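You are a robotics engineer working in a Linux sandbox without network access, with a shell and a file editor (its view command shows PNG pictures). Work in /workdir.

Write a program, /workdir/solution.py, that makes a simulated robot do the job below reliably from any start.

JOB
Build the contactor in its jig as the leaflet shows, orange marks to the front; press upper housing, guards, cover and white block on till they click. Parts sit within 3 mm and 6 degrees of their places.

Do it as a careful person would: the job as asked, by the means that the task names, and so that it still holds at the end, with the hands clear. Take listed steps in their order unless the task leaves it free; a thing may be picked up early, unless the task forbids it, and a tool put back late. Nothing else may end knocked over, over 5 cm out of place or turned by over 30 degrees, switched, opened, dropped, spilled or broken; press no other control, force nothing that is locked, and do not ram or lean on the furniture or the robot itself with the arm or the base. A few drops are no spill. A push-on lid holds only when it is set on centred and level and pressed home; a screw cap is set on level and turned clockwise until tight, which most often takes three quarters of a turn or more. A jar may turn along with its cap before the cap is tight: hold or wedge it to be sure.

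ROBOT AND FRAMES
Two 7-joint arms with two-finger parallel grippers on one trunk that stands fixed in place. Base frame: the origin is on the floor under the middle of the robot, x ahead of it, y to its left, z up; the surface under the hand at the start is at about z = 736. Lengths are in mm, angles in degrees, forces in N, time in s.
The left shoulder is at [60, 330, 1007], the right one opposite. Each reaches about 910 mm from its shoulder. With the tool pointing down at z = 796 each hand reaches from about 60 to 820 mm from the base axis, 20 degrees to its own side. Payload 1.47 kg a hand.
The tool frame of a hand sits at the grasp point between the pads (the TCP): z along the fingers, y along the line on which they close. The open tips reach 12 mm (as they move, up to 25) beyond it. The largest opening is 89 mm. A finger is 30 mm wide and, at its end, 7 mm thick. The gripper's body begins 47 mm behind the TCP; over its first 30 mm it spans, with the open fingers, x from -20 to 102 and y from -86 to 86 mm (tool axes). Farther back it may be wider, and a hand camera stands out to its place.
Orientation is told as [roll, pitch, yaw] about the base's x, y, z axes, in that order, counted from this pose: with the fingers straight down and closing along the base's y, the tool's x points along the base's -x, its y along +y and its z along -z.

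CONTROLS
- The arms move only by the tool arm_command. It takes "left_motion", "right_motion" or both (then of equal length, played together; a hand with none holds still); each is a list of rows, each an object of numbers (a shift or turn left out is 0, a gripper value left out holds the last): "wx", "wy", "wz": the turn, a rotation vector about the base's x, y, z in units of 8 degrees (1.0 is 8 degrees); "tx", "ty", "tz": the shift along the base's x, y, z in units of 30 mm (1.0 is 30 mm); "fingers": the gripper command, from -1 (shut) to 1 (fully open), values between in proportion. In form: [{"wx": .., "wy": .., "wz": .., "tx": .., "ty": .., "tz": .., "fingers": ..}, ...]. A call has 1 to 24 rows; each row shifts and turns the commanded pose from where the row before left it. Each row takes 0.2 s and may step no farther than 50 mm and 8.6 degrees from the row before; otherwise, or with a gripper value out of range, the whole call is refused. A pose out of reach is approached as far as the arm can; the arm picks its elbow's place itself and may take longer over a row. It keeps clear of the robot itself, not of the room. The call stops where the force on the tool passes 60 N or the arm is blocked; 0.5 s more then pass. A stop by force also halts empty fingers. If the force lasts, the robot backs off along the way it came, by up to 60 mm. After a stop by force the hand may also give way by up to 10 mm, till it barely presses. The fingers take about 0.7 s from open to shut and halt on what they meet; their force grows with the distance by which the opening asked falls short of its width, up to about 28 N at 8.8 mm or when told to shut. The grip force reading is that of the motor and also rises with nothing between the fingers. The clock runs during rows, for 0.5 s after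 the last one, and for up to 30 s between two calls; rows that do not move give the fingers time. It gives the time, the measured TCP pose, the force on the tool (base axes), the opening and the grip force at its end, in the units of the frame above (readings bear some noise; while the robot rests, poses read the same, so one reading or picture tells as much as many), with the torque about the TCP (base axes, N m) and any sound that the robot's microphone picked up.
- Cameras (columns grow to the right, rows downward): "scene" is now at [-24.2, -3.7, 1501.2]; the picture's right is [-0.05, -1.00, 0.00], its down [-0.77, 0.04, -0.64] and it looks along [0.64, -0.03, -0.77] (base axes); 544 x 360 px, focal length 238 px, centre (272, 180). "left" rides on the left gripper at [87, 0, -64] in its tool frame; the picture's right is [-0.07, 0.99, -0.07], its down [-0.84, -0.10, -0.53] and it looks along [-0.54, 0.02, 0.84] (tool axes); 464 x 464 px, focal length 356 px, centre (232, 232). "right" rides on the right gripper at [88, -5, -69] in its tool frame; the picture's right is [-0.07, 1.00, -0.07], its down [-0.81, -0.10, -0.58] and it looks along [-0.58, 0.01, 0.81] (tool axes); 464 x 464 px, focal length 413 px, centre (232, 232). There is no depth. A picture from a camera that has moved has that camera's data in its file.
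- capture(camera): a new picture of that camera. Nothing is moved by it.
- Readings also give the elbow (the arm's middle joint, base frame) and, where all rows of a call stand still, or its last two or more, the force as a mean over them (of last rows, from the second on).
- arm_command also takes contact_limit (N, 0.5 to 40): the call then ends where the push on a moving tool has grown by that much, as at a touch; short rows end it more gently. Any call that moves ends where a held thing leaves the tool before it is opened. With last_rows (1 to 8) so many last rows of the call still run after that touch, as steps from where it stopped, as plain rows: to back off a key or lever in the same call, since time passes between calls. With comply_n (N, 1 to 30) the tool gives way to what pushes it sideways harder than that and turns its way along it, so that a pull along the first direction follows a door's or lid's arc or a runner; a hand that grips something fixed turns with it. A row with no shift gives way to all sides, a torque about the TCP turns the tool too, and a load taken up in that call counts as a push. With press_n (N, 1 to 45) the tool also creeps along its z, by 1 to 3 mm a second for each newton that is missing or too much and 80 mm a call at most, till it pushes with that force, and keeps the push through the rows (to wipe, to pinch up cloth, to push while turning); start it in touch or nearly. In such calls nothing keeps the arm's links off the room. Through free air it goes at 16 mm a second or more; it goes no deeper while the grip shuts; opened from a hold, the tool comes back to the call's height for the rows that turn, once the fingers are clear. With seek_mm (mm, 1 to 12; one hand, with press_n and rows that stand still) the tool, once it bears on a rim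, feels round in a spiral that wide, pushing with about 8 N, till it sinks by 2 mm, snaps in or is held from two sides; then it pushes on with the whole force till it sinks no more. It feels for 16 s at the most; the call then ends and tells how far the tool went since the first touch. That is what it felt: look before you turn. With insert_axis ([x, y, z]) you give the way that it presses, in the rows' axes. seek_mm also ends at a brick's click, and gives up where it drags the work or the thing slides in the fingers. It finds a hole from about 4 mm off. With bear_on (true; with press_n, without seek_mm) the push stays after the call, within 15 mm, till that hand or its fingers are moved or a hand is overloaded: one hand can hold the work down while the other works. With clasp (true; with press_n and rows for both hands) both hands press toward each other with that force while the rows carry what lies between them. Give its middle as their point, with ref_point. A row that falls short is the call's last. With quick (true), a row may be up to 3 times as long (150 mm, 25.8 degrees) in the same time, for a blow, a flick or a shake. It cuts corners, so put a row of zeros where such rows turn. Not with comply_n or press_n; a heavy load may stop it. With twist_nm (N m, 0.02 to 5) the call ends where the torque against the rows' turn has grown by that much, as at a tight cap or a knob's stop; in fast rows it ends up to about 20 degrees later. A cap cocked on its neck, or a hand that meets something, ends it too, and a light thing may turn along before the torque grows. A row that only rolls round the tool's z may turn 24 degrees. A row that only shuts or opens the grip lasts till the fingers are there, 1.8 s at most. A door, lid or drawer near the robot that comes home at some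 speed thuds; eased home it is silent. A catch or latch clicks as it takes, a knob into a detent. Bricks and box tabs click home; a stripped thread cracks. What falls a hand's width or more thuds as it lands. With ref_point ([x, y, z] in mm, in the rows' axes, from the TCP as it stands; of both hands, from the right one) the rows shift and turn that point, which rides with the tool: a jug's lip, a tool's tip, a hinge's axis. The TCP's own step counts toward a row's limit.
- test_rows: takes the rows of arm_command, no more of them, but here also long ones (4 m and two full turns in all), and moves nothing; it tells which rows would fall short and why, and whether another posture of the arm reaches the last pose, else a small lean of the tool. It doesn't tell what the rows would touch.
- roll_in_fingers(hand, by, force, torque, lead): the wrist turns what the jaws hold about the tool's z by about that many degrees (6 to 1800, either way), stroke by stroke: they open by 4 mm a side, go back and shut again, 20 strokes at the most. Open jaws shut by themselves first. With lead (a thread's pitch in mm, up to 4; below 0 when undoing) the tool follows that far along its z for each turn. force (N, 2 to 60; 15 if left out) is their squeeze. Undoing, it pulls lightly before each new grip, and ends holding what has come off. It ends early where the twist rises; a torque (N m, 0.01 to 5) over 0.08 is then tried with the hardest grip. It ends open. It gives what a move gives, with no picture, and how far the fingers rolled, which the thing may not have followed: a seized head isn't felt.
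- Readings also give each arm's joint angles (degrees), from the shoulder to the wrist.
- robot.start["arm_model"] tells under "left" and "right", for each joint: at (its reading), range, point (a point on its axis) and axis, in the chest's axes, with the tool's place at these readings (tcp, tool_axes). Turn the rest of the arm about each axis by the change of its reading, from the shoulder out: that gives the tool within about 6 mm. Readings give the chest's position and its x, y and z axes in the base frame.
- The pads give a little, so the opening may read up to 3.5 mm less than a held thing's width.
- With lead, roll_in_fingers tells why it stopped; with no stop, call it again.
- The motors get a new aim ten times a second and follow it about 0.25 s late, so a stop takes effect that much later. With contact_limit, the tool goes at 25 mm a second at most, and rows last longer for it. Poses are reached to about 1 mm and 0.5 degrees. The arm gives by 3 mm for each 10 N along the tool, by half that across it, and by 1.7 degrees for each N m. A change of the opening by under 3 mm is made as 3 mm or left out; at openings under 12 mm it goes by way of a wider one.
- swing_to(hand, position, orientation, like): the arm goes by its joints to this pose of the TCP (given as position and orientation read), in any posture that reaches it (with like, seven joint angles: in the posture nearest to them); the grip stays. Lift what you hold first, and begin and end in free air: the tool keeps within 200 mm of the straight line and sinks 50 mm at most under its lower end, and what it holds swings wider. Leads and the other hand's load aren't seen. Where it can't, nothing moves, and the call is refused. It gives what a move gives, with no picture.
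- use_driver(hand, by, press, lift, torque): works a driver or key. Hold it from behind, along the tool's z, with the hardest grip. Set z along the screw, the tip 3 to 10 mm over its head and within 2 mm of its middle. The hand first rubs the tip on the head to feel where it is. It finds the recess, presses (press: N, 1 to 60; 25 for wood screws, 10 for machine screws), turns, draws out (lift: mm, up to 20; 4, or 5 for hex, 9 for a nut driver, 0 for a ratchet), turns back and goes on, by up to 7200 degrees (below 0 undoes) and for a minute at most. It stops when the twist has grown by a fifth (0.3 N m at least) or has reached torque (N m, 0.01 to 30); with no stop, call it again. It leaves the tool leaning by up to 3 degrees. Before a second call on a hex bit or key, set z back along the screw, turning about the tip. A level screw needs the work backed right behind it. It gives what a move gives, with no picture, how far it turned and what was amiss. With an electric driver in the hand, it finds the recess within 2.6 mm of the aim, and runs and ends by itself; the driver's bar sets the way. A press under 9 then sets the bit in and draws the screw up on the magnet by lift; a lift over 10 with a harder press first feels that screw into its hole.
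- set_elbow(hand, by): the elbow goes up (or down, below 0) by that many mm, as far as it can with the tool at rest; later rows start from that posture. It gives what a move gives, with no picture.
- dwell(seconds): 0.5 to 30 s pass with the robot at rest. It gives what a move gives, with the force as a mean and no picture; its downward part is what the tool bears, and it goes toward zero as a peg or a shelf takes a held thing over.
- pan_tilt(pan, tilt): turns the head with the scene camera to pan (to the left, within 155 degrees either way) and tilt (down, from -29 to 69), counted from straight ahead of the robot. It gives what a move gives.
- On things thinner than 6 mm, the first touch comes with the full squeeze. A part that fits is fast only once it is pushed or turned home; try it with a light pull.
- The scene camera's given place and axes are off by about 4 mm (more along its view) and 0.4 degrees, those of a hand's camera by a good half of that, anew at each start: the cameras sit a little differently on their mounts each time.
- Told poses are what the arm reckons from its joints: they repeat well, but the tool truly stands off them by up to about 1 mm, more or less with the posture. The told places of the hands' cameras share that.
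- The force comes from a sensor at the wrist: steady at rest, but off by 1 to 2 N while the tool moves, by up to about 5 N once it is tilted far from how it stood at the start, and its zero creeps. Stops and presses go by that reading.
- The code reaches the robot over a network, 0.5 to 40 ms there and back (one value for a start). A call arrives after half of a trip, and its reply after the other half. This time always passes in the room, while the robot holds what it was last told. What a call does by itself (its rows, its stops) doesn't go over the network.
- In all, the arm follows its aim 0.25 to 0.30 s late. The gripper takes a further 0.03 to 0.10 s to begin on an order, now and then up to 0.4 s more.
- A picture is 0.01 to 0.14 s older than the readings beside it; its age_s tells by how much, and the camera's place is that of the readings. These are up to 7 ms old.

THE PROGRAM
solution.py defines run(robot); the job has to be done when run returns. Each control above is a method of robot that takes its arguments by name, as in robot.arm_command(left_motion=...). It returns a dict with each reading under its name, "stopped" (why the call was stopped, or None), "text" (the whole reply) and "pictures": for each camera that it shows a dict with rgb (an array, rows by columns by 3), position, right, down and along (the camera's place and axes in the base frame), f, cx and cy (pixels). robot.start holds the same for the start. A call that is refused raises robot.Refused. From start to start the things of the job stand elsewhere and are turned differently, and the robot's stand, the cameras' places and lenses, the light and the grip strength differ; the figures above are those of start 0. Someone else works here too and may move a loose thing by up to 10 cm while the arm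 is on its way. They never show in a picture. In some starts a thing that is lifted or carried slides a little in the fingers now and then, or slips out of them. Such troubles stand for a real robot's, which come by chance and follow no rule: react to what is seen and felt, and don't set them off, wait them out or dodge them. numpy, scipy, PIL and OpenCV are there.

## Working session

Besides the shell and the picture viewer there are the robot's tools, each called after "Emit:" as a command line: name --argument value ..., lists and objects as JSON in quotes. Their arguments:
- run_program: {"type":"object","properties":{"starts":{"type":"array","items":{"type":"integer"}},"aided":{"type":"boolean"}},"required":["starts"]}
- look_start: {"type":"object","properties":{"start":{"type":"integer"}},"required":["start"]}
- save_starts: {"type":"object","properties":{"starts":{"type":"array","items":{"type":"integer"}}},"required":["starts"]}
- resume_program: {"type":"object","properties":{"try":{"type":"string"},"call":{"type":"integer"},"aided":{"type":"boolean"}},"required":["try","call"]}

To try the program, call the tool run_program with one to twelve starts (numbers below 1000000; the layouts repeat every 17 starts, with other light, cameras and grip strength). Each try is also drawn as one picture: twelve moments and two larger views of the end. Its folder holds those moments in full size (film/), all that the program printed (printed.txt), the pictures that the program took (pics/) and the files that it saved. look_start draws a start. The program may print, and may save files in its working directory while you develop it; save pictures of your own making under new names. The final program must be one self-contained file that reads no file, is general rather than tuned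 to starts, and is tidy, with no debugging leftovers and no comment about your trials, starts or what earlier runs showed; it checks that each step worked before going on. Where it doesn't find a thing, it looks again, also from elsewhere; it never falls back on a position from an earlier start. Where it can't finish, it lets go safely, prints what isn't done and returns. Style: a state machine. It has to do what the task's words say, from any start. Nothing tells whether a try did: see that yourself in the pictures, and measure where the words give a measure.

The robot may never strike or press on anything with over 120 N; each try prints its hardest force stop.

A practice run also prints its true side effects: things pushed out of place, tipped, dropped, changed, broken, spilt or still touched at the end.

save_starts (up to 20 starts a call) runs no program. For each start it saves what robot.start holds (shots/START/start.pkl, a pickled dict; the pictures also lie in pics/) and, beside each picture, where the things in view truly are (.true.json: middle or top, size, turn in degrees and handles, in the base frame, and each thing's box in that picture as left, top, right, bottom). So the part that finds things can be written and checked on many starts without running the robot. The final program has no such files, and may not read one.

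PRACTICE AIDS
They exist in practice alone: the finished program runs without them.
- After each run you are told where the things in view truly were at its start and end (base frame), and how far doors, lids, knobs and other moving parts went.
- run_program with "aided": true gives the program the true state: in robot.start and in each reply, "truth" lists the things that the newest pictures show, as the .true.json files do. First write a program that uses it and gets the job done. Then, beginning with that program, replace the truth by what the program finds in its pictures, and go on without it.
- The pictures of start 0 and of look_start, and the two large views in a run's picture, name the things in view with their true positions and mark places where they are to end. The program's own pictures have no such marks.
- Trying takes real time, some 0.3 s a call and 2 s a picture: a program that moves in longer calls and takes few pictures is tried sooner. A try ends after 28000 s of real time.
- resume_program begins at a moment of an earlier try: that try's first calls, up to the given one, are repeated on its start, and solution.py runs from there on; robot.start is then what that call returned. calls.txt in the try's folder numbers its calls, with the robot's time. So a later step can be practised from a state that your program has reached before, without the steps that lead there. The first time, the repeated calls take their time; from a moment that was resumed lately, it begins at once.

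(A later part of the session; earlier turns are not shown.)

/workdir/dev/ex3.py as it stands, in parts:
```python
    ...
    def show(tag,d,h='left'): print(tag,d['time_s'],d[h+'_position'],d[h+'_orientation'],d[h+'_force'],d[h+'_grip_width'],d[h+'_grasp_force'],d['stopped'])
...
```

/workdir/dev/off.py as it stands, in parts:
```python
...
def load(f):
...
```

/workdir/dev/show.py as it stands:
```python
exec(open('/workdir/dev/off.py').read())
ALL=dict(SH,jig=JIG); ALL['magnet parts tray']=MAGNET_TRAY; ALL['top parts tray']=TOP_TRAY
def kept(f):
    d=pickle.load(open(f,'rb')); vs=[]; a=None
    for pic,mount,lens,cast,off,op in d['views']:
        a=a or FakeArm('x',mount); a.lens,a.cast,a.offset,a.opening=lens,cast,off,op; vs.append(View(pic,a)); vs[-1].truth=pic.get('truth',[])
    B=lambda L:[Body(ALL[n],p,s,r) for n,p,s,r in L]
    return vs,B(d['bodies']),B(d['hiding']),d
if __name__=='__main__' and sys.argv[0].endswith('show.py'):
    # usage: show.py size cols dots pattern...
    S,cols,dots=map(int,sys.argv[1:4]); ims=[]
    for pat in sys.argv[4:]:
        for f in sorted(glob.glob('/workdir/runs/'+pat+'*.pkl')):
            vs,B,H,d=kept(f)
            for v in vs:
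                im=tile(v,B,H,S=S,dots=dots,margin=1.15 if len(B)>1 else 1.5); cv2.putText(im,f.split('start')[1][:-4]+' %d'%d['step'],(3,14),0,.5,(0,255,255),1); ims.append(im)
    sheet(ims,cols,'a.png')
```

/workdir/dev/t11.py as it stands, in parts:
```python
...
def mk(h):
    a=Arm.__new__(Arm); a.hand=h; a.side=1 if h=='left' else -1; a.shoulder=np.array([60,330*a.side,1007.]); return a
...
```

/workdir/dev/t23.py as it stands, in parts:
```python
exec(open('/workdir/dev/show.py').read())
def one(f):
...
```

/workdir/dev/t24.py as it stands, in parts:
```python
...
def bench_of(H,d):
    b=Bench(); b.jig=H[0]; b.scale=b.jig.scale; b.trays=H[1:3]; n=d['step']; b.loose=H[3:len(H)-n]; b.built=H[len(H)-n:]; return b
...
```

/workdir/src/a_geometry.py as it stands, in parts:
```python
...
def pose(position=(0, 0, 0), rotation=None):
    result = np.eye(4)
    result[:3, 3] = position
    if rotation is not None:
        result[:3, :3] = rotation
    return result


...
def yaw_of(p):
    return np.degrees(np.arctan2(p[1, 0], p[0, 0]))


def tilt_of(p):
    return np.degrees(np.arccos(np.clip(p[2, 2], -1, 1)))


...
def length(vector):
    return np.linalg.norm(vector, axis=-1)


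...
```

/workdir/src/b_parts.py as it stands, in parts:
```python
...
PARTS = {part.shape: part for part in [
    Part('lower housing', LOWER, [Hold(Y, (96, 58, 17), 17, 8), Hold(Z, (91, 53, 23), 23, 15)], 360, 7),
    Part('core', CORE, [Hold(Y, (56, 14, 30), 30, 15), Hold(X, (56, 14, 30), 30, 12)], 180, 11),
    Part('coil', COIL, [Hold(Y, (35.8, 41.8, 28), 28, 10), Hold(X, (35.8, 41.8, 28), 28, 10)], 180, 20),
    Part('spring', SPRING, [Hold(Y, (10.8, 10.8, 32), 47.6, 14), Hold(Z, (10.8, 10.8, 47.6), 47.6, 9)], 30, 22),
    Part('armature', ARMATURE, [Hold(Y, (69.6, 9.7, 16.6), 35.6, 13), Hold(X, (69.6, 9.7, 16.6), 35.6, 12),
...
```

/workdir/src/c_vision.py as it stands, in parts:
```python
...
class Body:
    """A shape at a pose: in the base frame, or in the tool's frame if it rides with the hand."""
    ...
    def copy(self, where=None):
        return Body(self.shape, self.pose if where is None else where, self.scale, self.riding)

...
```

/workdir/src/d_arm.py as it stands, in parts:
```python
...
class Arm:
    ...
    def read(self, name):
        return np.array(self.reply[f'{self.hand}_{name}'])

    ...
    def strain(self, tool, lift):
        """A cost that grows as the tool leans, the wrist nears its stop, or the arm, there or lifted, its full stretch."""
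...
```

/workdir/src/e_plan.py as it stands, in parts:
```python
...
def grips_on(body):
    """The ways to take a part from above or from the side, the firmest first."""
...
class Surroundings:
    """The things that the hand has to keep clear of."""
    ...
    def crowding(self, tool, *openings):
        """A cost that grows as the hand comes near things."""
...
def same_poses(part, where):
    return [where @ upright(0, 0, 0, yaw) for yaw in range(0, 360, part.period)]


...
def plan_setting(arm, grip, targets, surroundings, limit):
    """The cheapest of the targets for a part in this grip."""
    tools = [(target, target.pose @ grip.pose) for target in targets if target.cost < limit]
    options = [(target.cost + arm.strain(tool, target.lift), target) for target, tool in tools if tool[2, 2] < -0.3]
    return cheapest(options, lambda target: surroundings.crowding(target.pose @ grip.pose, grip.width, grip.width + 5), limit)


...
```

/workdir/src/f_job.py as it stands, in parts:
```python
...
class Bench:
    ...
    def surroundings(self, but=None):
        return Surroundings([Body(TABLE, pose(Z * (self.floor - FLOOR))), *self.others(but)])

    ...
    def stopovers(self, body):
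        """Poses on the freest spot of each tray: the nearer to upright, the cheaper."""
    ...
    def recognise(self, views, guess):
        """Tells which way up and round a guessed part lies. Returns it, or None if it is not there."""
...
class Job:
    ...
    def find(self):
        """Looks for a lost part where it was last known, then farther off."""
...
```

```bash
cd /workdir && awk '/===== 10/{f=1} f' runs/014_start119/log.txt | grep -v '^    # bear' | cut -c1-170 | grep -v '^    #' | head -60; ls runs/014_start119 | tr '\n' ' ' | cut -c1-1800
```

```text
===== 10 guard 0
plan 0.0 grip 0.0 right 75.99 89.99 [ 0.   0.  -1.   0.   0.  25.9] True
close 0.90 terminal guard [604.0, -370.0, 750.0] err [ 0.9 -1.6  1.3] -0.19 tilt 0.00 0
plan 0.0 grip 0.0 right 75.99 89.99 [ 0.   0.  -1.   0.   0.  25.9] True
hover 0.94 [ 0.   0.4 -0. ] [-0.2 -0.1 -0.6]
grasp [ 0.2 -0.4  0.1]
grip 0.01
SABOTAGE 10 21 False
DROPPED [ 611.8 -158.6  858.9] 64.00
===== 10 guard 1
  guess 0.01 terminal guard [612.0, -108.0, 746.0] err [ -5.5 -47.5   6.7] 77.92 tilt 6.72 94
  guess 0.67 terminal guard [612.0, -108.0, 746.0] err [ 2.7 -0.2 -2.8] 2.44 tilt 90.00 94
  flips 0.72/281/1 0.75/271/1
IDENT terminal guard [612.0, -108.0, 746.0] err [ 2.7 -1.4 -0.1] 0.89 tilt 86.10 94
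===== 10 guard 1
plan 0.0 grip 0.0 right 75.99 89.99 [ 0.   0.  -1.   0.   0.  25.9] True
close 0.92 terminal guard [644.0, -321.0, 750.0] err [ 0.6 -1.2  1.4] -0.14 tilt 0.00 0
plan 0.0 grip 0.0 right 75.99 89.99 [ 0.   0.  -1.   0.   0.  25.9] True
hover 0.94 [-0.2  0.2 -0. ] [0.2 0.3 0.2]
grasp [ 0.6  0.1 -0.1]
grip 0.01
align 0.82 [-1.2  0.   0.9] [0.1 0.2 0. ]
held terminal guard [615.0, 9.0, 848.0] err [ 0.1 -0.9  0.6] -0.28 tilt 0.50 0
guide 0.80 [-0.5 -1.  -0.3]
  lower [-0.1  0.2  2.9]
  lower [0.8 0.1 1.1]
  lower [ 0.1  0.  -0.3]
insert 0 [-0.1 -0.3 -0.3]
built 0.88 terminal guard [614.0, 9.0, 820.0] err [ 1.6 -1.6  1.2] -0.21 tilt 0.51 0
seated? [ 0.5 -0.3  0.2] 0.51
===== 11 guard 0
plan 12.8 grip 3.8 right 75.89 89.89 [ 0.  -0.4 -0.9  0.  16.3 22.5] True
close 0.93 terminal guard [612.0, -108.0, 746.0] err [ 1.5 -1.3  1.5] -0.34 tilt 85.65 94
plan 12.3 grip 3.8 right 75.89 89.89 [ 0.  -0.4 -0.9  0.  16.3 22.5] True
hover 0.85 [-0.5 -1.  -0. ] [-0.2  0.4 -0. ]
grasp [-0.3  0.3  0.1]
grip 0.11
align 0.79 [-2.   0.1  0.2] [-0.1  1.8  0.1]
held terminal guard [662.0, 16.0, 857.0] err [ 2.3 -0.7  0.7] -0.14 tilt 1.56 179
guide 0.76 [-0.3  1.3  0.3]
  lower [0.  0.3 5.6]
align 0.77 [-0.8  0.   0.1] [-0.  -1.1  0. ]
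held terminal guard [660.0, 15.0, 857.0] err [ 1.8 -0.2  1.3] -0.91 tilt 0.55 180
guide 0.77 [ 0.  -0.6  0. ]
  lower [0.1 0.3 5.7]
align 0.80 [-0.   0.   0.1] [-0.   1.   0.1]
held terminal guard [659.0, 15.0, 856.0] err [ 2.2 -0.4  1.6] -0.33 tilt 0.84 179
guide 0.76 [ 0.2  0.1 -0. ]
  lower [0.3 0.3 5.7]
align 0.78 [-0.2 -0.  -0. ] [ 0.  -0.9 -0.1]
held terminal guard [659.0, 15.0, 857.0] err [ 2.4 -0.4  0.7] -0.35 tilt 0.37 180
guide 0.79 [-0.1  0.   0. ]
  lower [0.7 0.2 5.7]
align 0.79 [ 0.1 -0.   0. ] [-0.   0.9 -0.1]
held terminal guard [658.0, 15.0, 857.0] err [ 2.7 -0.4  1.2] -0.44 tilt 0.76 180
guide 0.76 [-0.1  0.1  0.1]
  lower [0.6 0.6 5.8]
TAKE BACK True
align 0.81 [-0.  -0.  -0.1] [-0.  -0.6 -0. ]
held terminal guard [646.0, -187.0, 776.0] err [-0.5  0.   0.6] -0.09 tilt 0.62 179
calls.txt film film.png k001_calibrate.pkl k002_survey.pkl k003_calibrate.pkl k004_survey.pkl k005_close.pkl k006_hover.pkl k007_align.pkl k008_inspect.pkl k009_close.pkl k010_hover.pkl k011_find.pkl k012_ident.pkl k013_close.pkl k014_hover.pkl k015_align.pkl k016_inspect.pkl k017_close.pkl k018_hover.pkl k019_align.pkl k020_inspect.pkl k021_close.pkl k022_hover.pkl k023_find.pkl k024_ident.pkl k025_ident.pkl k026_close.pkl k027_hover.pkl k028_align.pkl k029_inspect.pkl k030_close.pkl k031_hover.pkl k032_align.pkl k033_inspect.pkl k034_close.pkl k035_hover.pkl k036_find.pkl k037_ident.pkl k038_close.pkl k039_hover.pkl k040_align.pkl k041_close.pkl k042_hover.pkl k043_align.pkl k044_inspect.pkl k045_close.pkl k046_hover.pkl k047_align.pkl k048_inspect.pkl k049_inspect.pkl k050_close.pkl k051_hover.pkl k052_find.pkl k053_ident.pkl k054_close.pkl k055_hover.pkl k056_align.pkl k057_inspect.pkl k058_close.pkl k059_hover.pkl k060_align.pkl k061_inspect.pkl k062_close.pkl k063_hover.pkl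 k064_align.pkl k065_inspect.pkl k066_close.pkl k067_hover.pkl k068_find.pkl k069_ident.pkl k070_close.pkl k071_hover.pkl k072_align.pkl k073_inspect.pkl k074_close.pkl k075_hover.pkl k076_align.pkl k077_align.pkl k078_align.pkl k079_align.pkl k080_align.pkl k081_align.pkl k082_close.pkl k083_hover.pkl k084_align.pkl k085_align.pkl k086_align.pkl k087_align.pkl k088_align.pkl k089_align.pkl k090_close.pkl k091_hover.pkl k092_align.pkl k093_align.pkl k094_align.pkl k095_align.pkl k096_align.pkl k097_align.pkl k098_close.pkl k099_hover.pkl k100_align.pkl k101_align.pkl k102_align.pkl k103_align.pkl k104_align.pkl k105_align.pkl k106_close.pkl k107_hover.pkl k108_align.pkl k109_align.pkl k110_align.pkl k111_align.pkl k112_align.pkl k113_align.pkl k114_close.pkl k115_hover.pkl k116_align.pkl k117_al
```

```bash
cd /workdir && python dev/show.py 330 4 0 '014_start119/k069' '014_start119/k082' '014_start119/k084' '014_start119/k070'
```

```text
(no output)
```

View /workdir/view/a.png

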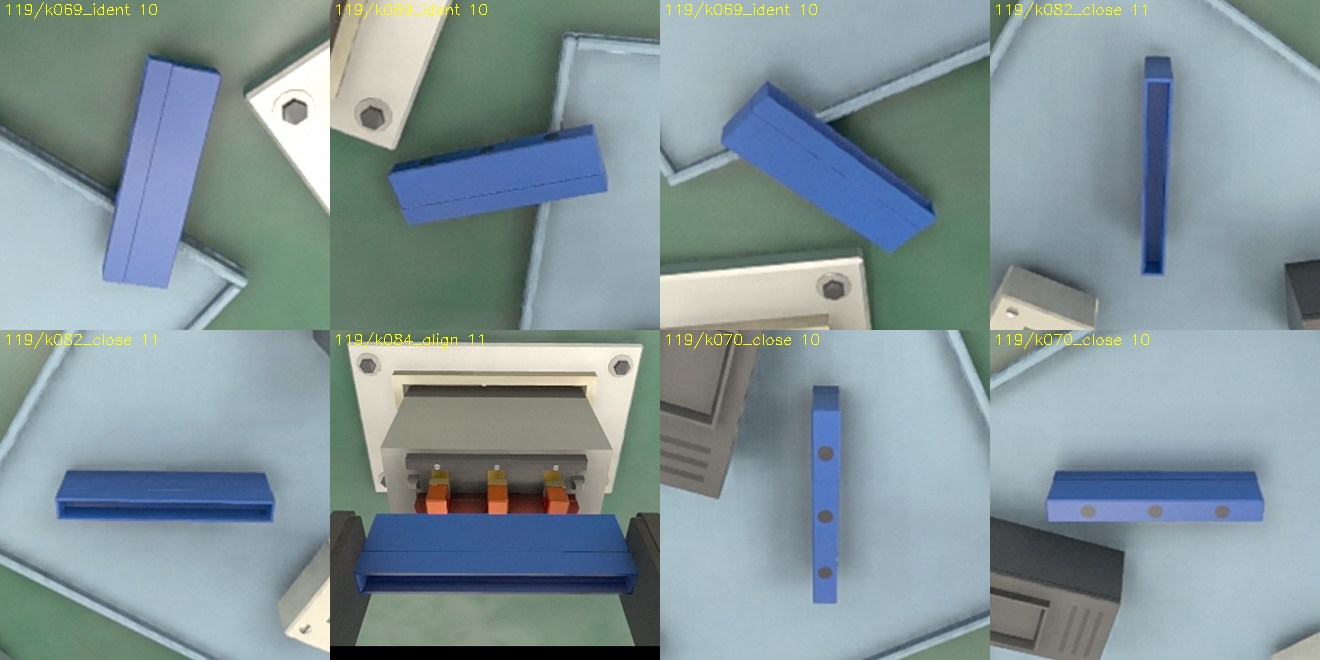

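```bash
cd /workdir && awk '/===== 4/{f=1} f' runs/014_start124/log.txt | grep -v '^    #' | cut -c1-150 | head -40; ls runs/014_start124 | tail -22 | tr '\n' ' '; echo;  ls runs/014_start135 | sed -n 15,40p | tr '\n' ' '
```

```text
===== 4 spring 0
plan 7.7 grip 2.6 right 10.10 24.10 [  0.6   0.   -0.8 -20.9   0.   42. ] True
close 0.50 return spring [697.0, -253.0, 755.0] err [ -41.  -147.1   -6.1] 11.33 tilt 90.00 109
plan 14.7 grip 5.8 right 10.10 24.10 [  0.6   0.   -0.8 -24.3   0.   46.9] True
hover 0.33 [0.9 0.8 0. ] [ 0.9 -0.2 -0. ]
===== 4 spring 1
plan 14.7 grip 5.8 right 10.10 24.10 [  0.6   0.   -0.8 -24.3   0.   46.9] True
close 0.53 return spring [697.0, -253.0, 755.0] err [ -40.7 -147.    -6.3] 11.63 tilt 90.00 109
plan 14.5 grip 5.8 right 10.10 24.10 [  0.6   0.   -0.8 -24.3   0.   46.9] True
hover 0.32 [1.1 0.6 0. ] [-0.1 -0.1  0.2]
===== 4 spring 2
plan 14.5 grip 5.8 right 10.10 24.10 [  0.6   0.   -0.8 -24.3   0.   46.9] True
close 0.46 return spring [ 658.8 -400.   748.9] 178.30 tilt 90.00
plan 30.2 grip 3.8 right 10.10 24.10 [  1.    0.   -0.  -24.4   0.   29.6] STOPOVER90
hover 0.31 [0.2 0.1 0. ] [ 0.4  0.3 -0.5]
===== 4 spring 3
plan 30.2 grip 3.8 right 10.10 24.10 [  1.    0.   -0.  -24.4   0.   29.6] STOPOVER90
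close 0.51 return spring [697.0, -253.0, 755.0] err [ -37.7 -147.1   -6.6] 11.28 tilt 90.00 109
plan 15.8 grip 6.5 right 10.10 24.10 [  0.6   0.   -0.8 -25.    0.   47.9] True
hover 0.33 [-0.4  0.8 -0. ] [ 0.3 -0.5 -0.2]
===== 4 spring 4
plan 15.8 grip 6.5 right 10.10 24.10 [  0.6   0.   -0.8 -25.    0.   47.9] True
close 0.50 return spring [ 659.3 -400.5  744.9] 178.20 tilt 90.00
STUCK the spring cannot be gripped where it lies
cpu 195.00
k022_align.pkl k023_close.pkl k024_hover.pkl k025_align.pkl k026_inspect.pkl k027_close.pkl k028_hover.pkl k029_align.pkl k030_inspect.pkl k031_close.pkl k032_hover.pkl k033_close.pkl k034_hover.pkl k035_close.pkl k036_hover.pkl k037_close.pkl k038_hover.pkl k039_close.pkl log.txt pics printed.txt solution.py 
k012_inspect.pkl k013_close.pkl k014_hover.pkl k015_find.pkl k016_ident.pkl k017_close.pkl k018_hover.pkl k019_align.pkl k020_inspect.pkl k021_close.pkl k022_hover.pkl k023_find.pkl k024_ident.pkl k025_ident.pkl k026_find.pkl k027_ident.pkl k028_close.pkl k029_hover.pkl k030_align.pkl k031_inspect.pkl k032_close.pkl k033_hover.pkl k034_find.pkl k035_ident.pkl k036_close.pkl k037_hover.pkl 
```

```bash
cd /workdir && ls runs/014_start124 | sed -n 12,22p | tr '\n' ' '; python dev/show.py 300 5 1 '014_start124/k031'  '014_start135/k027' '014_start135/k024'  '014_start124/k032' '014_start135/k033'
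```

```text
k009_close.pkl k010_hover.pkl k011_align.pkl k012_inspect.pkl k013_close.pkl k014_hover.pkl k015_find.pkl k016_ident.pkl k017_find.pkl k018_ident.pkl k019_ident.pkl 
```

View /workdir/view/a.png

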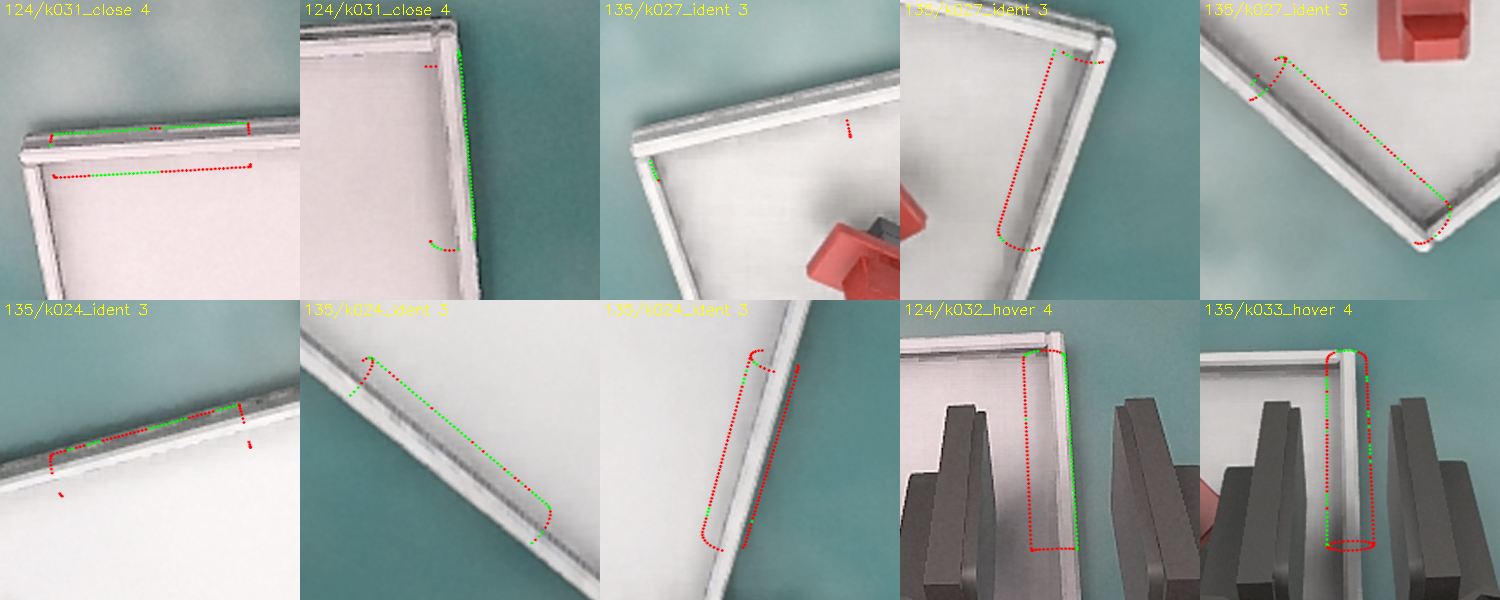

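```bash
cd /workdir && cat dev/t11.py dev/off.py | cut -c1-260; ls runs/014_start125/*ident* runs/014_start130/*ident* runs/014_start132/*ident* | tr '\n' ' '; grep -n -B3 -A3 'blocked' runs/014_start125/log.txt | cut -c1-330 | head -12
```

```text
exec(open('/workdir/dev/off.py').read())
LAY=pickle.load(open('dev/layouts.pkl','rb')); LOG=lambda *a:0
def mk(h):
    a=Arm.__new__(Arm); a.hand=h; a.side=1 if h=='left' else -1; a.shoulder=np.array([60,330*a.side,1007.]); return a
def job(n):
    J,s,T,fl=LAY[n]; k=Job.__new__(Job); k.arms=[mk('left'),mk('right')]; k.arm=None; j=k.bench=Bench(); j.scale=s; j.jig=Body(JIG,J,s); fl=j.floor
    j.trays=[Body(MAGNET_TRAY if 'mag' in t['name'] else TOP_TRAY,upright(*t['centre'][:2],fl,t['yaw']),s) for t in T if 'parts tray' in t['name']]
    j.loose=[Body(SH[t['name']],upright(*t['centre'][:2],fl,t['yaw']),s) for t in T if t['name'] in SH]
    return k,j
def desc(p):
    g=p.grip.pose
    return '%s%s%.0f%s/%.0f/%.0f'%(p.arm.hand[0],'Xyz'[abs(g[:3,1]).argmax()],180-tilt_of(p.body.pose@g),'' if p.target.is_seat and tilt_of(p.body.pose)<1 else '>%.0f d%.0f'%(180-tilt_of(p.target.pose@g),p.grip.depth),p.grip.cost,p.cost-p.grip.cost)
def one(n):
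    k,j=job(n); o=[]; t0=time.time(); rng=np.random.default_rng(n); which=eval(sys.argv[2]) if len(sys.argv)>2 else None
    for i,st in enumerate(STEPS):
        B=[b for b in j.loose if b.shape is st.part.shape]
        if B:
            if which and i in which:
                b=B[0]; B=[b]; tp=TIPPINGS[rng.integers(1,6)] if b.shape not in (SPRING,BRIDGE) else Y*90
                if b.shape in(CORE,GUARD,ARMATURE): tp=X*90
                b.pose=pose((*b.middle[:2],j.floor))@upright(0,0,0,yaw_of(b.pose))@resting(b,tp); o.append('| '+st.part.name[:5]+str(tp.astype(int)[:2]))
            elif which: j.loose.remove(B[0]); j.built.append(Body(st.part.shape,j.seat,j.scale)); continue
            try:
                for _ in range(5):
                    k.make_plan(B); o.append(desc(k.plan))
                    if k.plan.target.is_seat: break
                    k.body.pose=k.plan.target.pose
                j.loose.remove(k.body)
            except Stuck: o.append('STUCK'); j.loose.remove(B[0])
        j.built.append(Body(st.part.shape,j.seat,j.scale))
    return '%2d '%n+' '.join(o)+' %.0fs'%(time.time()-t0)
if __name__=='__main__' and sys.argv[0].endswith('t11.py'):
    from multiprocessing import Pool
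    for x in Pool(2).imap(one,sorted(LAY)[:int(sys.argv[1])]): print(x,flush=True)
import os; os.environ['OMP_NUM_THREADS']='1'; os.environ['OPENBLAS_NUM_THREADS']='1'
import glob,pickle,time,sys
for _f in sorted(glob.glob('/workdir/src/[a-z]_*.py')): exec(compile(open(_f).read(),_f,'exec'))
np.set_printoptions(precision=2,suppress=True,linewidth=170)
SH={'lower housing':LOWER,'laminated core':CORE,'contactor coil':COIL,'return spring':SPRING,'armature':ARMATURE,'contact bridge':BRIDGE,'upper housing':UPPER,'terminal guard':GUARD,'arc cover':COVER,'auxiliary block':AUXILIARY}
class FakeArm:
    fingers=Arm.fingers
    def __init__(s,hand,mount): s.hand=hand; s.mount=mount; s.lens=np.eye(4); s.opening=88; s.cast=None; s.offset=np.zeros(3)
_vi=View.__init__
def _init(s,p,a=None):
    _vi(s,p,a); s.raw=p['rgb']
View.__init__=_init
def surveys():
    return sorted(glob.glob('/workdir/runs/00[78]_start*/survey.pkl'),key=lambda f:int(f.split('start')[1].split('/')[0]))
def load(f):
    rec=pickle.load(open(f,'rb')); rec['n']=int(f.split('start')[1].split('/')[0])
    arms={h:FakeArm(h,m) for h,m in rec['mount'].items()}; V={}
    for tag,h,op,pic,tr in rec['views']:
        arms[h].opening=op; V.setdefault((tag,h),[]).append(View(pic,arms[h]))
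    rec['arms']=arms; rec['V']=V
    T=list(rec['truth'].values()); rec['T']=T
    rec['floor']=np.mean([t['centre'][2]-t['size'][2]/2 for t in T if t['name'] in SH])
    a=[(t['size'][0],(SH[t['name']].high-SH[t['name']].low)[0]) for t in T if t['name'] in SH and t['size'][0]>50]
    rec['scale']=np.sum(a,0)[0]/np.sum(a,0)[1]
    return rec
def tile(v,bodies,hiding=(),S=380,gamma=.7,margin=1.15,dots=True,box=None):
    U=[];Tt=[]
    for b in bodies:
        i,w=v.edges_of(b,[*hiding,*bodies]); fr=v.frame_of(b)
        if not len(i): continue
        p=apply(fr,b.shape.points[i]*b.scale); uv=v.pixels(p)
        n=unit(v.pixels(p+.1*b.shape.tangents[i]@fr[:3,:3].T)-uv)[:,::-1]*(-1,1)
        U.append(uv); Tt.append(v.relief(b.shape).nearest(uv,n,.8)[1])
    if not U: return cv2.resize(v.raw[...,::-1],(S,S))
    uv=np.vstack(U); tot=np.concatenate(Tt); bb=uv if box is None else np.vstack(U[:box])
    c=(bb.max(0)+bb.min(0))/2; r=(bb.max(0)-bb.min(0)).max()/2*margin; k=2*r/S
    im=cv2.warpAffine(v.raw,np.array([[k,0,c[0]-r],[0,k,c[1]-r]]),(S,S),flags=cv2.INTER_CUBIC|cv2.WARP_INVERSE_MAP)
    im=np.ascontiguousarray((255*(im[...,::-1]/255.)**gamma).astype(np.uint8))
    if dots:
        for p,t in zip((uv-c+r)/k,tot): cv2.circle(im,(int(p[0]*8),int(p[1]*8)),6,(0,255,0) if t>.3 else (0,0,255),-1,cv2.LINE_AA,3)
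    return im
def sheet(ims,cols,name):
    ims=list(ims)+[ims[0]*0]*(-len(ims)%cols)
    cv2.imwrite('/workdir/view/'+name,np.vstack([np.hstack(ims[i:i+cols]) for i in range(0,len(ims),cols)]))
runs/014_start125/k028_ident.pkl runs/014_start125/k056_ident.pkl runs/014_start125/k065_ident.pkl runs/014_start125/k071_ident.pkl runs/014_start125/k075_ident.pkl runs/014_start125/k079_ident.pkl runs/014_start125/k083_ident.pkl runs/014_start125/k087_ident.pkl runs/014_start125/k091_ident.pkl runs/014_start125/k095_ident.pkl runs/014_start125/k099_ident.pkl runs/014_start125/k103_ident.pkl runs/014_start125/k107_ident.pkl runs/014_start125/k111_ident.pkl runs/014_start130/k012_ident.pkl runs/014_start130/k024_ident.pkl runs/014_start130/k031_ident.pkl runs/014_start130/k035_ident.pkl runs/014_start130/k064_ident.pkl runs/014_start132/k012_ident.pkl runs/014_start132/k026_ident.pkl runs/014_start132/k066_ident.pkl runs/014_start132/k068_ident.pkl runs/014_start132/k083_ident.pkl 531-close 0.92 terminal guard [597.0, 238.0, 755.0] err [-0.5 -0.5  1.1] 0.06 tilt 90.00 90
532-plan 18.6 grip 6.9 right 76.79 90.79 [ 0.  -0.6 -0.8  0.  19.7 22.1] STOPOVER0
533-    #405 t824 r 9 [596.3 227.1 846.9] F [-0.2 -0.1  0. ] w 88.80 j [  1  74  61  77 -14  22 -62] 
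534:    #406 t827 r 14 ('contact_limit', 5) [599.3 228.8 803.8] F [-0.1  0.   0.1] w 88.80 j [  3  79  60  74 -14  20 -66] stopped in row 13 (right hand): the arm was blocked (forearm on something outside); the co the right forearm leant on something, up to 35 N: 
535-    #407 t828 r 2 [599.4 228.9 804. ] F [-0.3  0.1  0.2] w 88.80 j [  3  79  60  74 -14  20 -66]  the right forearm leant on something, up to 5 N: 
536-    #408 t830 r 6 [599.5 228.9 843.7] F [-0.3  0.1  0. ] w 88.80 j [  2  75  61  76 -14  21 -63]  the right forearm leant on something, up to 6 N: 
537-===== 11 guard 3
--
557-    #429 t884 r 9 [595.6 227.9 847.8] F [-0.4  0.   0. ] w 88.80 j [  4  69  56  78   0  21 -70] 
558-    #430 t887 r 14 ('contact_limit', 5) [597.2 228.2 788.3] F [-0.4  0.   0. ] w 88.80 j [  6  76  55  74  -1  18 -74]  the right forearm leant on something, up to 8 N: 
559-hover 0.89 [ 0.1 -0.3 -0. ] [ 3.3  1.4 -1.3]
560:    #432 t888 r 6 ('contact_limit', 4) [594.7 232.8 789.4] F [-0.3  0.3 -0.1] w 88.80 j [  6  77  56  74  -1  19 -75] stopped in row 5 (right hand): the arm was blocked (forearm on something outside); the com the right forearm leant on something, up to 62 N: 
```

```bash
cd /workdir; python - <<'E'
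import cv2,glob,numpy as np
fs=[sorted(glob.glob('runs/014_start%d/pics/*scene*.png'%n))[-1] for n in (119,125,130,132)]
ims=[cv2.resize(cv2.imread(f)[40:260,100:450],None,fx=2,fy=2,interpolation=cv2.INTER_CUBIC) for f in fs]
cv2.imwrite('view/a.png',np.vstack([np.hstack(ims[:2]),np.hstack(ims[2:])]))
import pickle
L=pickle.load(open('dev/layouts.pkl','rb'))
for n in list(L)[:3]:
    print(n,[(t['name'],t['centre'],t['size']) for t in L[n][2] if not any(w in t['name'] for w in ('housing','core','coil','spring','armat','bridge','guard','cover','block'))])
E
```

```text
3 [('top parts tray', [659.0, 206.0, 746.0], [249.0, 205.0, 10.0]), ('magnet parts tray', [650.0, -274.0, 749.0], [253.0, 214.0, 16.0]), ('leaflet', [952.0, -190.0, 867.0], [400.0, 183.0, 252.0])]
7 [('top parts tray', [562.0, 235.0, 745.0], [274.0, 230.0, 11.0]), ('magnet parts tray', [708.0, -212.0, 748.0], [249.0, 211.0, 15.0]), ('leaflet', [1012.0, 93.0, 879.0], [441.0, 202.0, 279.0])]
9 [('magnet parts tray', [609.0, -286.0, 740.0], [248.0, 210.0, 15.0]), ('top parts tray', [512.0, 249.0, 738.0], [255.0, 232.0, 9.0]), ('leaflet', [895.0, -85.0, 866.0], [421.0, 193.0, 266.0])]
```

View /workdir/view/a.png

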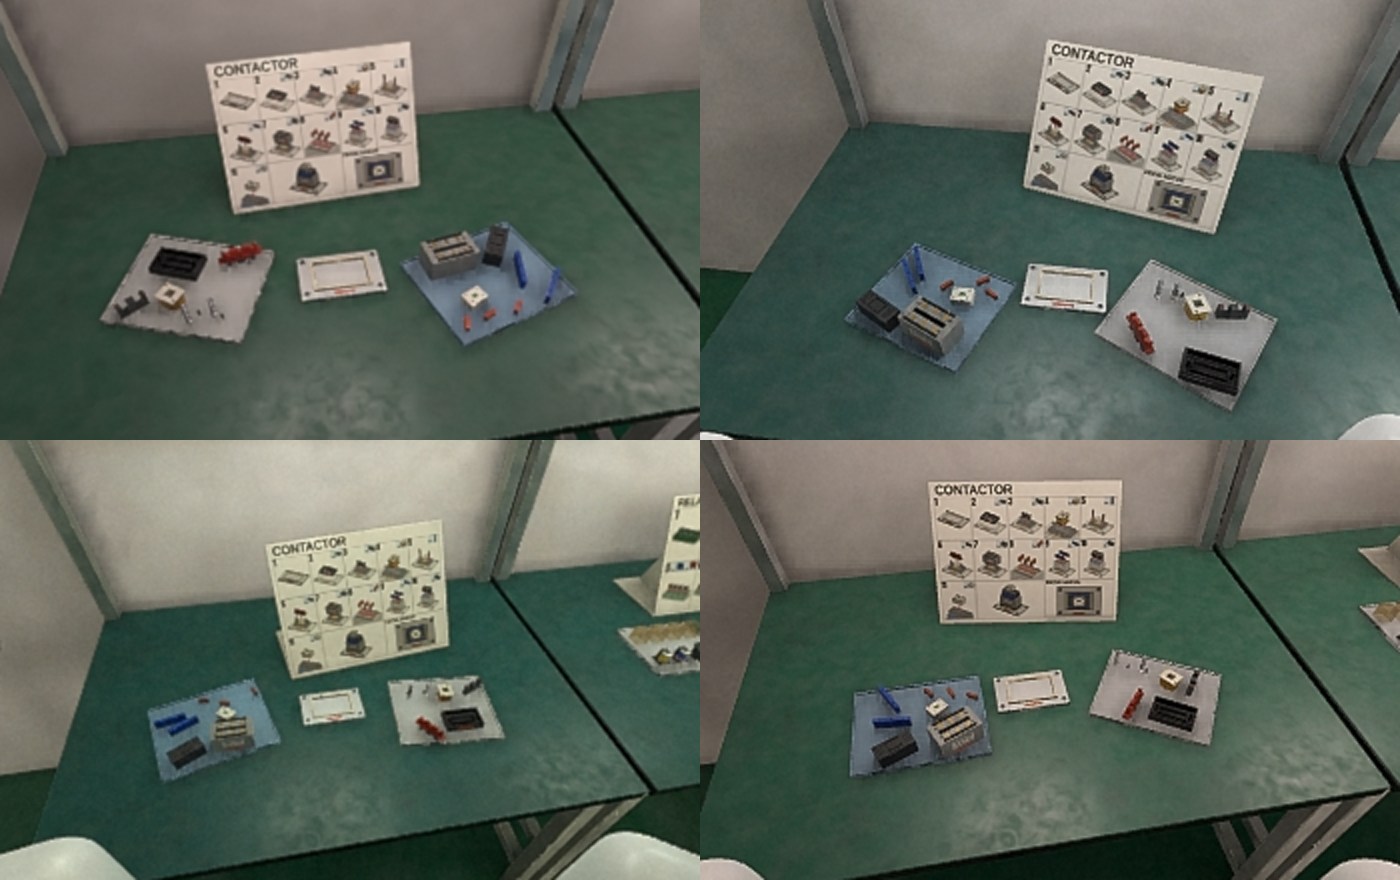

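```bash
cd /workdir && cat > dev/t26.py <<'E'
exec(open('/workdir/dev/t24.py').read())
from collections import Counter
f=sys.argv[1]
vs,(g,),H,d=kept(glob.glob('runs/'+f+'*')[0]); b=bench_of(H,d); r=b.recognise(vs,g); b.loose.append(r)
S=b.surroundings(r); itself=Surroundings([r.copy(np.eye(4))])
print(r.middle,r.pose[:3,:3],b.floor,[(t.middle,yaw_of(t.pose)) for t in b.trays])
T=[t for t in b.stopovers(r) if tilt_of(t.pose)<1]; print({tuple(t.pose[:3,3].round()) for t in T})
for arm in (mk('left'),mk('right')):
  R={}
  for gr in grips_on(r):
    for src in same_poses(PARTS[r.shape],r.pose):
        tool=src@gr.pose
        if arm.strain(tool,30)==np.inf: continue
        key=(round(180-tilt_of(tool)),round(180-tilt_of(gr.pose)))
        st='crowd'
        if S.crowding(tool,gr.width,gr.width+7)<np.inf:
            st='self'
            if itself.crowding(gr.pose,gr.width+3)<np.inf:
                st='set' if not plan_setting(arm,gr,T,S,80)[1] else 'OK'
        R.setdefault(key,Counter())[st]+=1
  print(arm.hand,*['%s %s'%(k,dict(v)) for k,v in sorted(R.items()) if k[1]<75],sep='\n  ')
E
python dev/t26.py 014_start125/k071; python dev/show.py 400 3 1 '014_start125/k071' '014_start130/k064'
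```

```text
[596.58 237.93 756.2 ] [[ 1. -0. -0.]
 [-0. -0. -1.]
 [ 0.  1. -0.]] 751.9844967262649 [(array([552.05, 217.33, 752.89]), np.float64(-117.0206143053954)), (array([ 494.45, -258.72,  755.85]), np.float64(54.350067206718144))]
{(np.float64(596.0), np.float64(239.0), np.float64(752.0)), (np.float64(442.0), np.float64(-282.0), np.float64(752.0))}
left
  (20, 70) {'crowd': 74, 'set': 16}
  (25, 65) {'crowd': 78, 'set': 12}
  (30, 60) {'crowd': 78, 'set': 12}
  (35, 55) {'crowd': 80, 'set': 10}
right
  (20, 70) {'crowd': 50, 'set': 2}
  (25, 65) {'crowd': 78, 'set': 12}
  (30, 60) {'crowd': 78, 'set': 12}
  (35, 55) {'crowd': 80, 'set': 10}
  (40, 50) {'crowd': 39, 'set': 6}
  (45, 45) {'crowd': 39, 'set': 6}
  (50, 40) {'crowd': 38, 'set': 7}
  (55, 35) {'crowd': 39, 'set': 4, 'OK': 2}
  (60, 30) {'crowd': 41, 'OK': 4}
  (65, 25) {'crowd': 45}
  (70, 20) {'crowd': 45}
```

View /workdir/view/a.png

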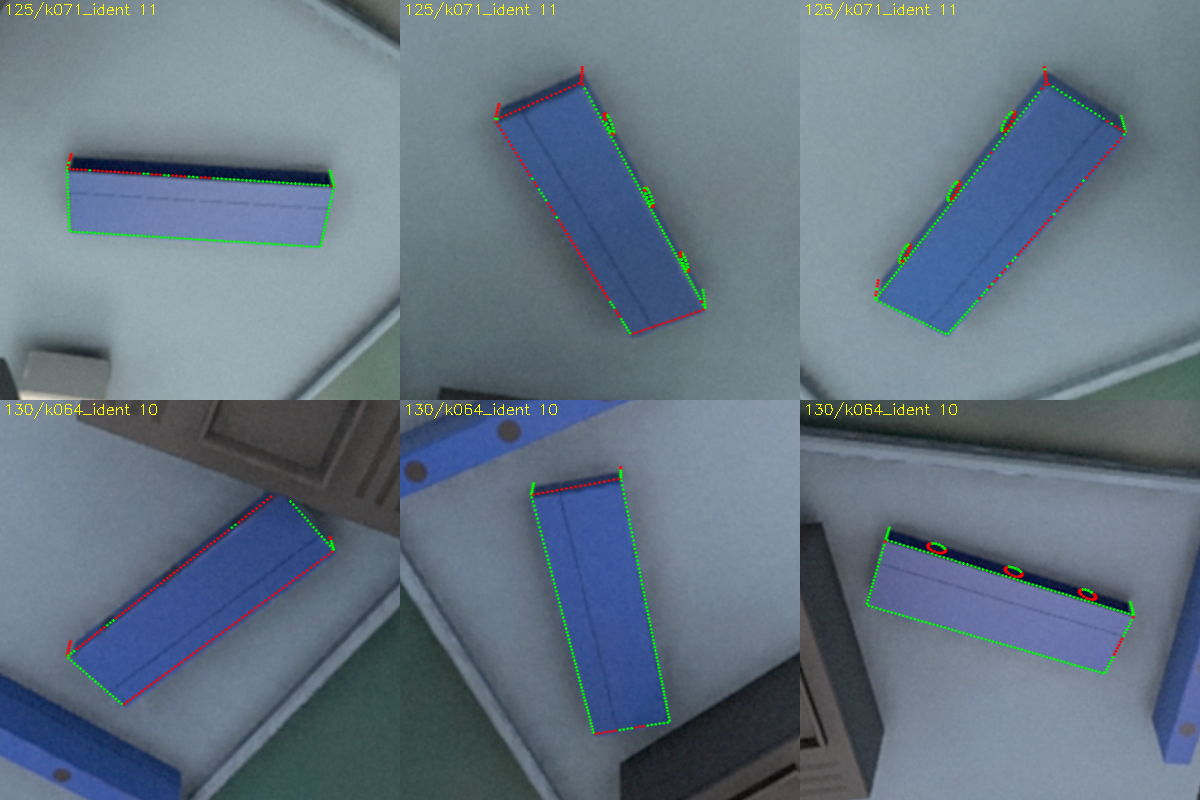

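```bash
cd /workdir && grep -l 'leant on' runs/*/log.txt; du -sh runs; python - <<'E'
exec(open('/workdir/dev/show.py').read())
N={v:k for k,v in ALL.items()}
for f in sorted(glob.glob('runs/*/k*ident.pkl')):
    d=pickle.load(open(f,'rb')); n,p,s,r=d['bodies'][0]; b=Body(ALL[n],p,s)
    T=[x for v in d['views'] for x in v[0].get('truth',[]) if x['name']==n]
    if T:
        t=min(T,key=lambda t:length(b.middle-t['centre']))
        if t['tilt']>30 and length(b.middle-t['centre'])<15: print(f[5:-10].replace('_start','_'),n.split()[-1][:4],int(t['tilt']),end=' | ')
print(len(glob.glob('runs/*/k*ident.pkl')),len(glob.glob('runs/*/k*find.pkl')))
E
```

```text
runs/014_start125/log.txt
3.5G	runs
013_106/k015 hous 90 | 013_118/k020 spri 90 | 014_119/k025 spri 90 | 014_119/k037 arma 100 | 014_119/k069 guar 94 | 014_124/k016 coil 180 | 014_125/k028 arma 100 | 014_125/k056 guar 90 | 014_125/k065 guar 90 | 014_125/k071 guar 90 | 014_125/k075 guar 90 | 014_125/k079 guar 90 | 014_125/k083 guar 90 | 014_125/k087 guar 90 | 014_125/k091 guar 90 | 014_125/k095 guar 90 | 014_125/k099 guar 90 | 014_125/k103 guar 90 | 014_125/k107 guar 90 | 014_125/k111 guar 90 | 014_130/k064 guar 90 | 014_132/k012 core 90 | 014_132/k066 guar 90 | 52 60
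```

```bash
cd /workdir && python - <<'E'
import pickle,numpy as np
L=pickle.load(open('dev/layouts.pkl','rb'))
for n in sorted(L):
    s=L[n][1]; T={t['name']:t for t in L[n][2]}
    print(n,'%.3f'%s,*[(np.array(T[k]['size'])/s).round(0) for k in ('magnet parts tray','top parts tray')],end=' | ' if n%2==0 else '\n')
E
sed -n 283,300p src/f_job.py; cat dev/t20.py | cut -c1-220; python dev/show.py 450 3 1 '014_start130/k00[24]_survey'
```

```text
0 0.979 [258. 219.  16.] [256. 215.   9.] | 1 1.002 [260. 220.  16.] [275. 223.   9.]
2 0.972 [259. 220.  16.] [255. 229.  10.] | 3 0.974 [260. 220.  16.] [256. 211.  10.]
4 0.986 [260. 219.  16.] [277. 225.  10.] | 5 0.937 [259. 220.  16.] [264. 253.  11.]
6 0.989 [260. 219.  16.] [244. 217.  10.] | 7 0.961 [259. 219.  16.] [285. 239.  11.]
8 0.967 [260. 219.  16.] [279. 243.  11.] | 9 0.954 [260. 220.  16.] [267. 243.   9.]
10 0.979 [259. 220.  16.] [287. 225.  10.] | 11 0.928 [260. 220.  16.] [286. 239.  10.]
12 0.974 [260. 220.  16.] [271. 212.  10.] |         """Finds the jig and the trays with the head camera."""
        self.use(None)
        if not self.head_turns:
            raise Stuck('the jig and its trays were not found')
        pan, tilt = self.head_turns.pop(0)
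        self.robot.pan_tilt(pan=pan, tilt=tilt)
        view = View(self.robot.capture(camera='scene')['pictures']['scene'])
        bench, found = Bench(), []
        for shape in (MAGNET_TRAY, JIG, TOP_TRAY):
            places = grid(shape, (600, 0, BENCH_HEIGHT - shape.low[2]), 500)
            score, body = locate([view], Body(shape, np.eye(4), bench.scale), spun(), places, found, rise=0)
            LOG('scene', score)  #dev
            if score < 0.22 or found and length(body.middle - found[-1].middle) > 420:
                return self.look_over_bench
            found.append(body)
        bench.jig, bench.trays = found[1], [found[2], found[0]]
        self.bench, self.surveyed = bench, 0
        return self.calibrate
# regression: scene search on all saved scene pictures, tray search on kept surveys
exec(open('/workdir/dev/show.py').read())
def tray(f):
    vs,B,H,d=kept(f); t=B[0]; found=[]; o=[]; t0=time.time(); T=[x for v in vs for x in v.truth]
    N={v:k for k,v in SH.items()}
    for part in sorted(TRAY_PARTS[t.shape],key=lambda p:-p.shape.radius):
        sc,b=locate(vs,Body(part.shape,t.pose,t.scale),spun(period=180 if part.period>90 else 1),grid(part.shape,t.pose[:3,3],170),found,rise=.7)
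        if not b: o.append('--'); continue
        e=min(length(b.middle-x['centre']) for x in T if x['name']==N[part.shape]); found.append(b)
        o.append('%.2f'%sc+('' if e<3.5 else '(BAD %.0f)'%e))
    return f.split('runs/')[1][:-11]+' '+' '.join(o)+' %.0fs'%(time.time()-t0)
def scene(f):
    r=pickle.load(open(f,'rb')); v=View(r['scene']); found=[]; o=[]; t0=time.time()
    for shape,n in ((MAGNET_TRAY,'magnet parts tray'),(JIG,None),(TOP_TRAY,'top parts tray')):
        sc,b=locate([v],Body(shape,np.eye(4),.97),spun(),grid(shape,(600,0,740-shape.low[2]),500),found,rise=0); found.append(b)
        e=min([length((b.middle-x['centre'])[:2]) for x in r['truth'].values() if x['name']==n],default=0)
        o.append('%.2f/%.0f'%(sc,e))
    return ' '.join(o)+' %.0fs'%(time.time()-t0)
if __name__=='__main__':
    from multiprocessing import Pool
    print(*Pool(2).map(scene,surveys()),sep=' | ')
    print(*Pool(2).map(tray,sorted(glob.glob('runs/'+sys.argv[1]+'/k*survey.pkl'))),sep='\n')Traceback (most recent call last):
  File "<stdin>", line 5, in <module>
KeyError: 'magnet parts tray'
```

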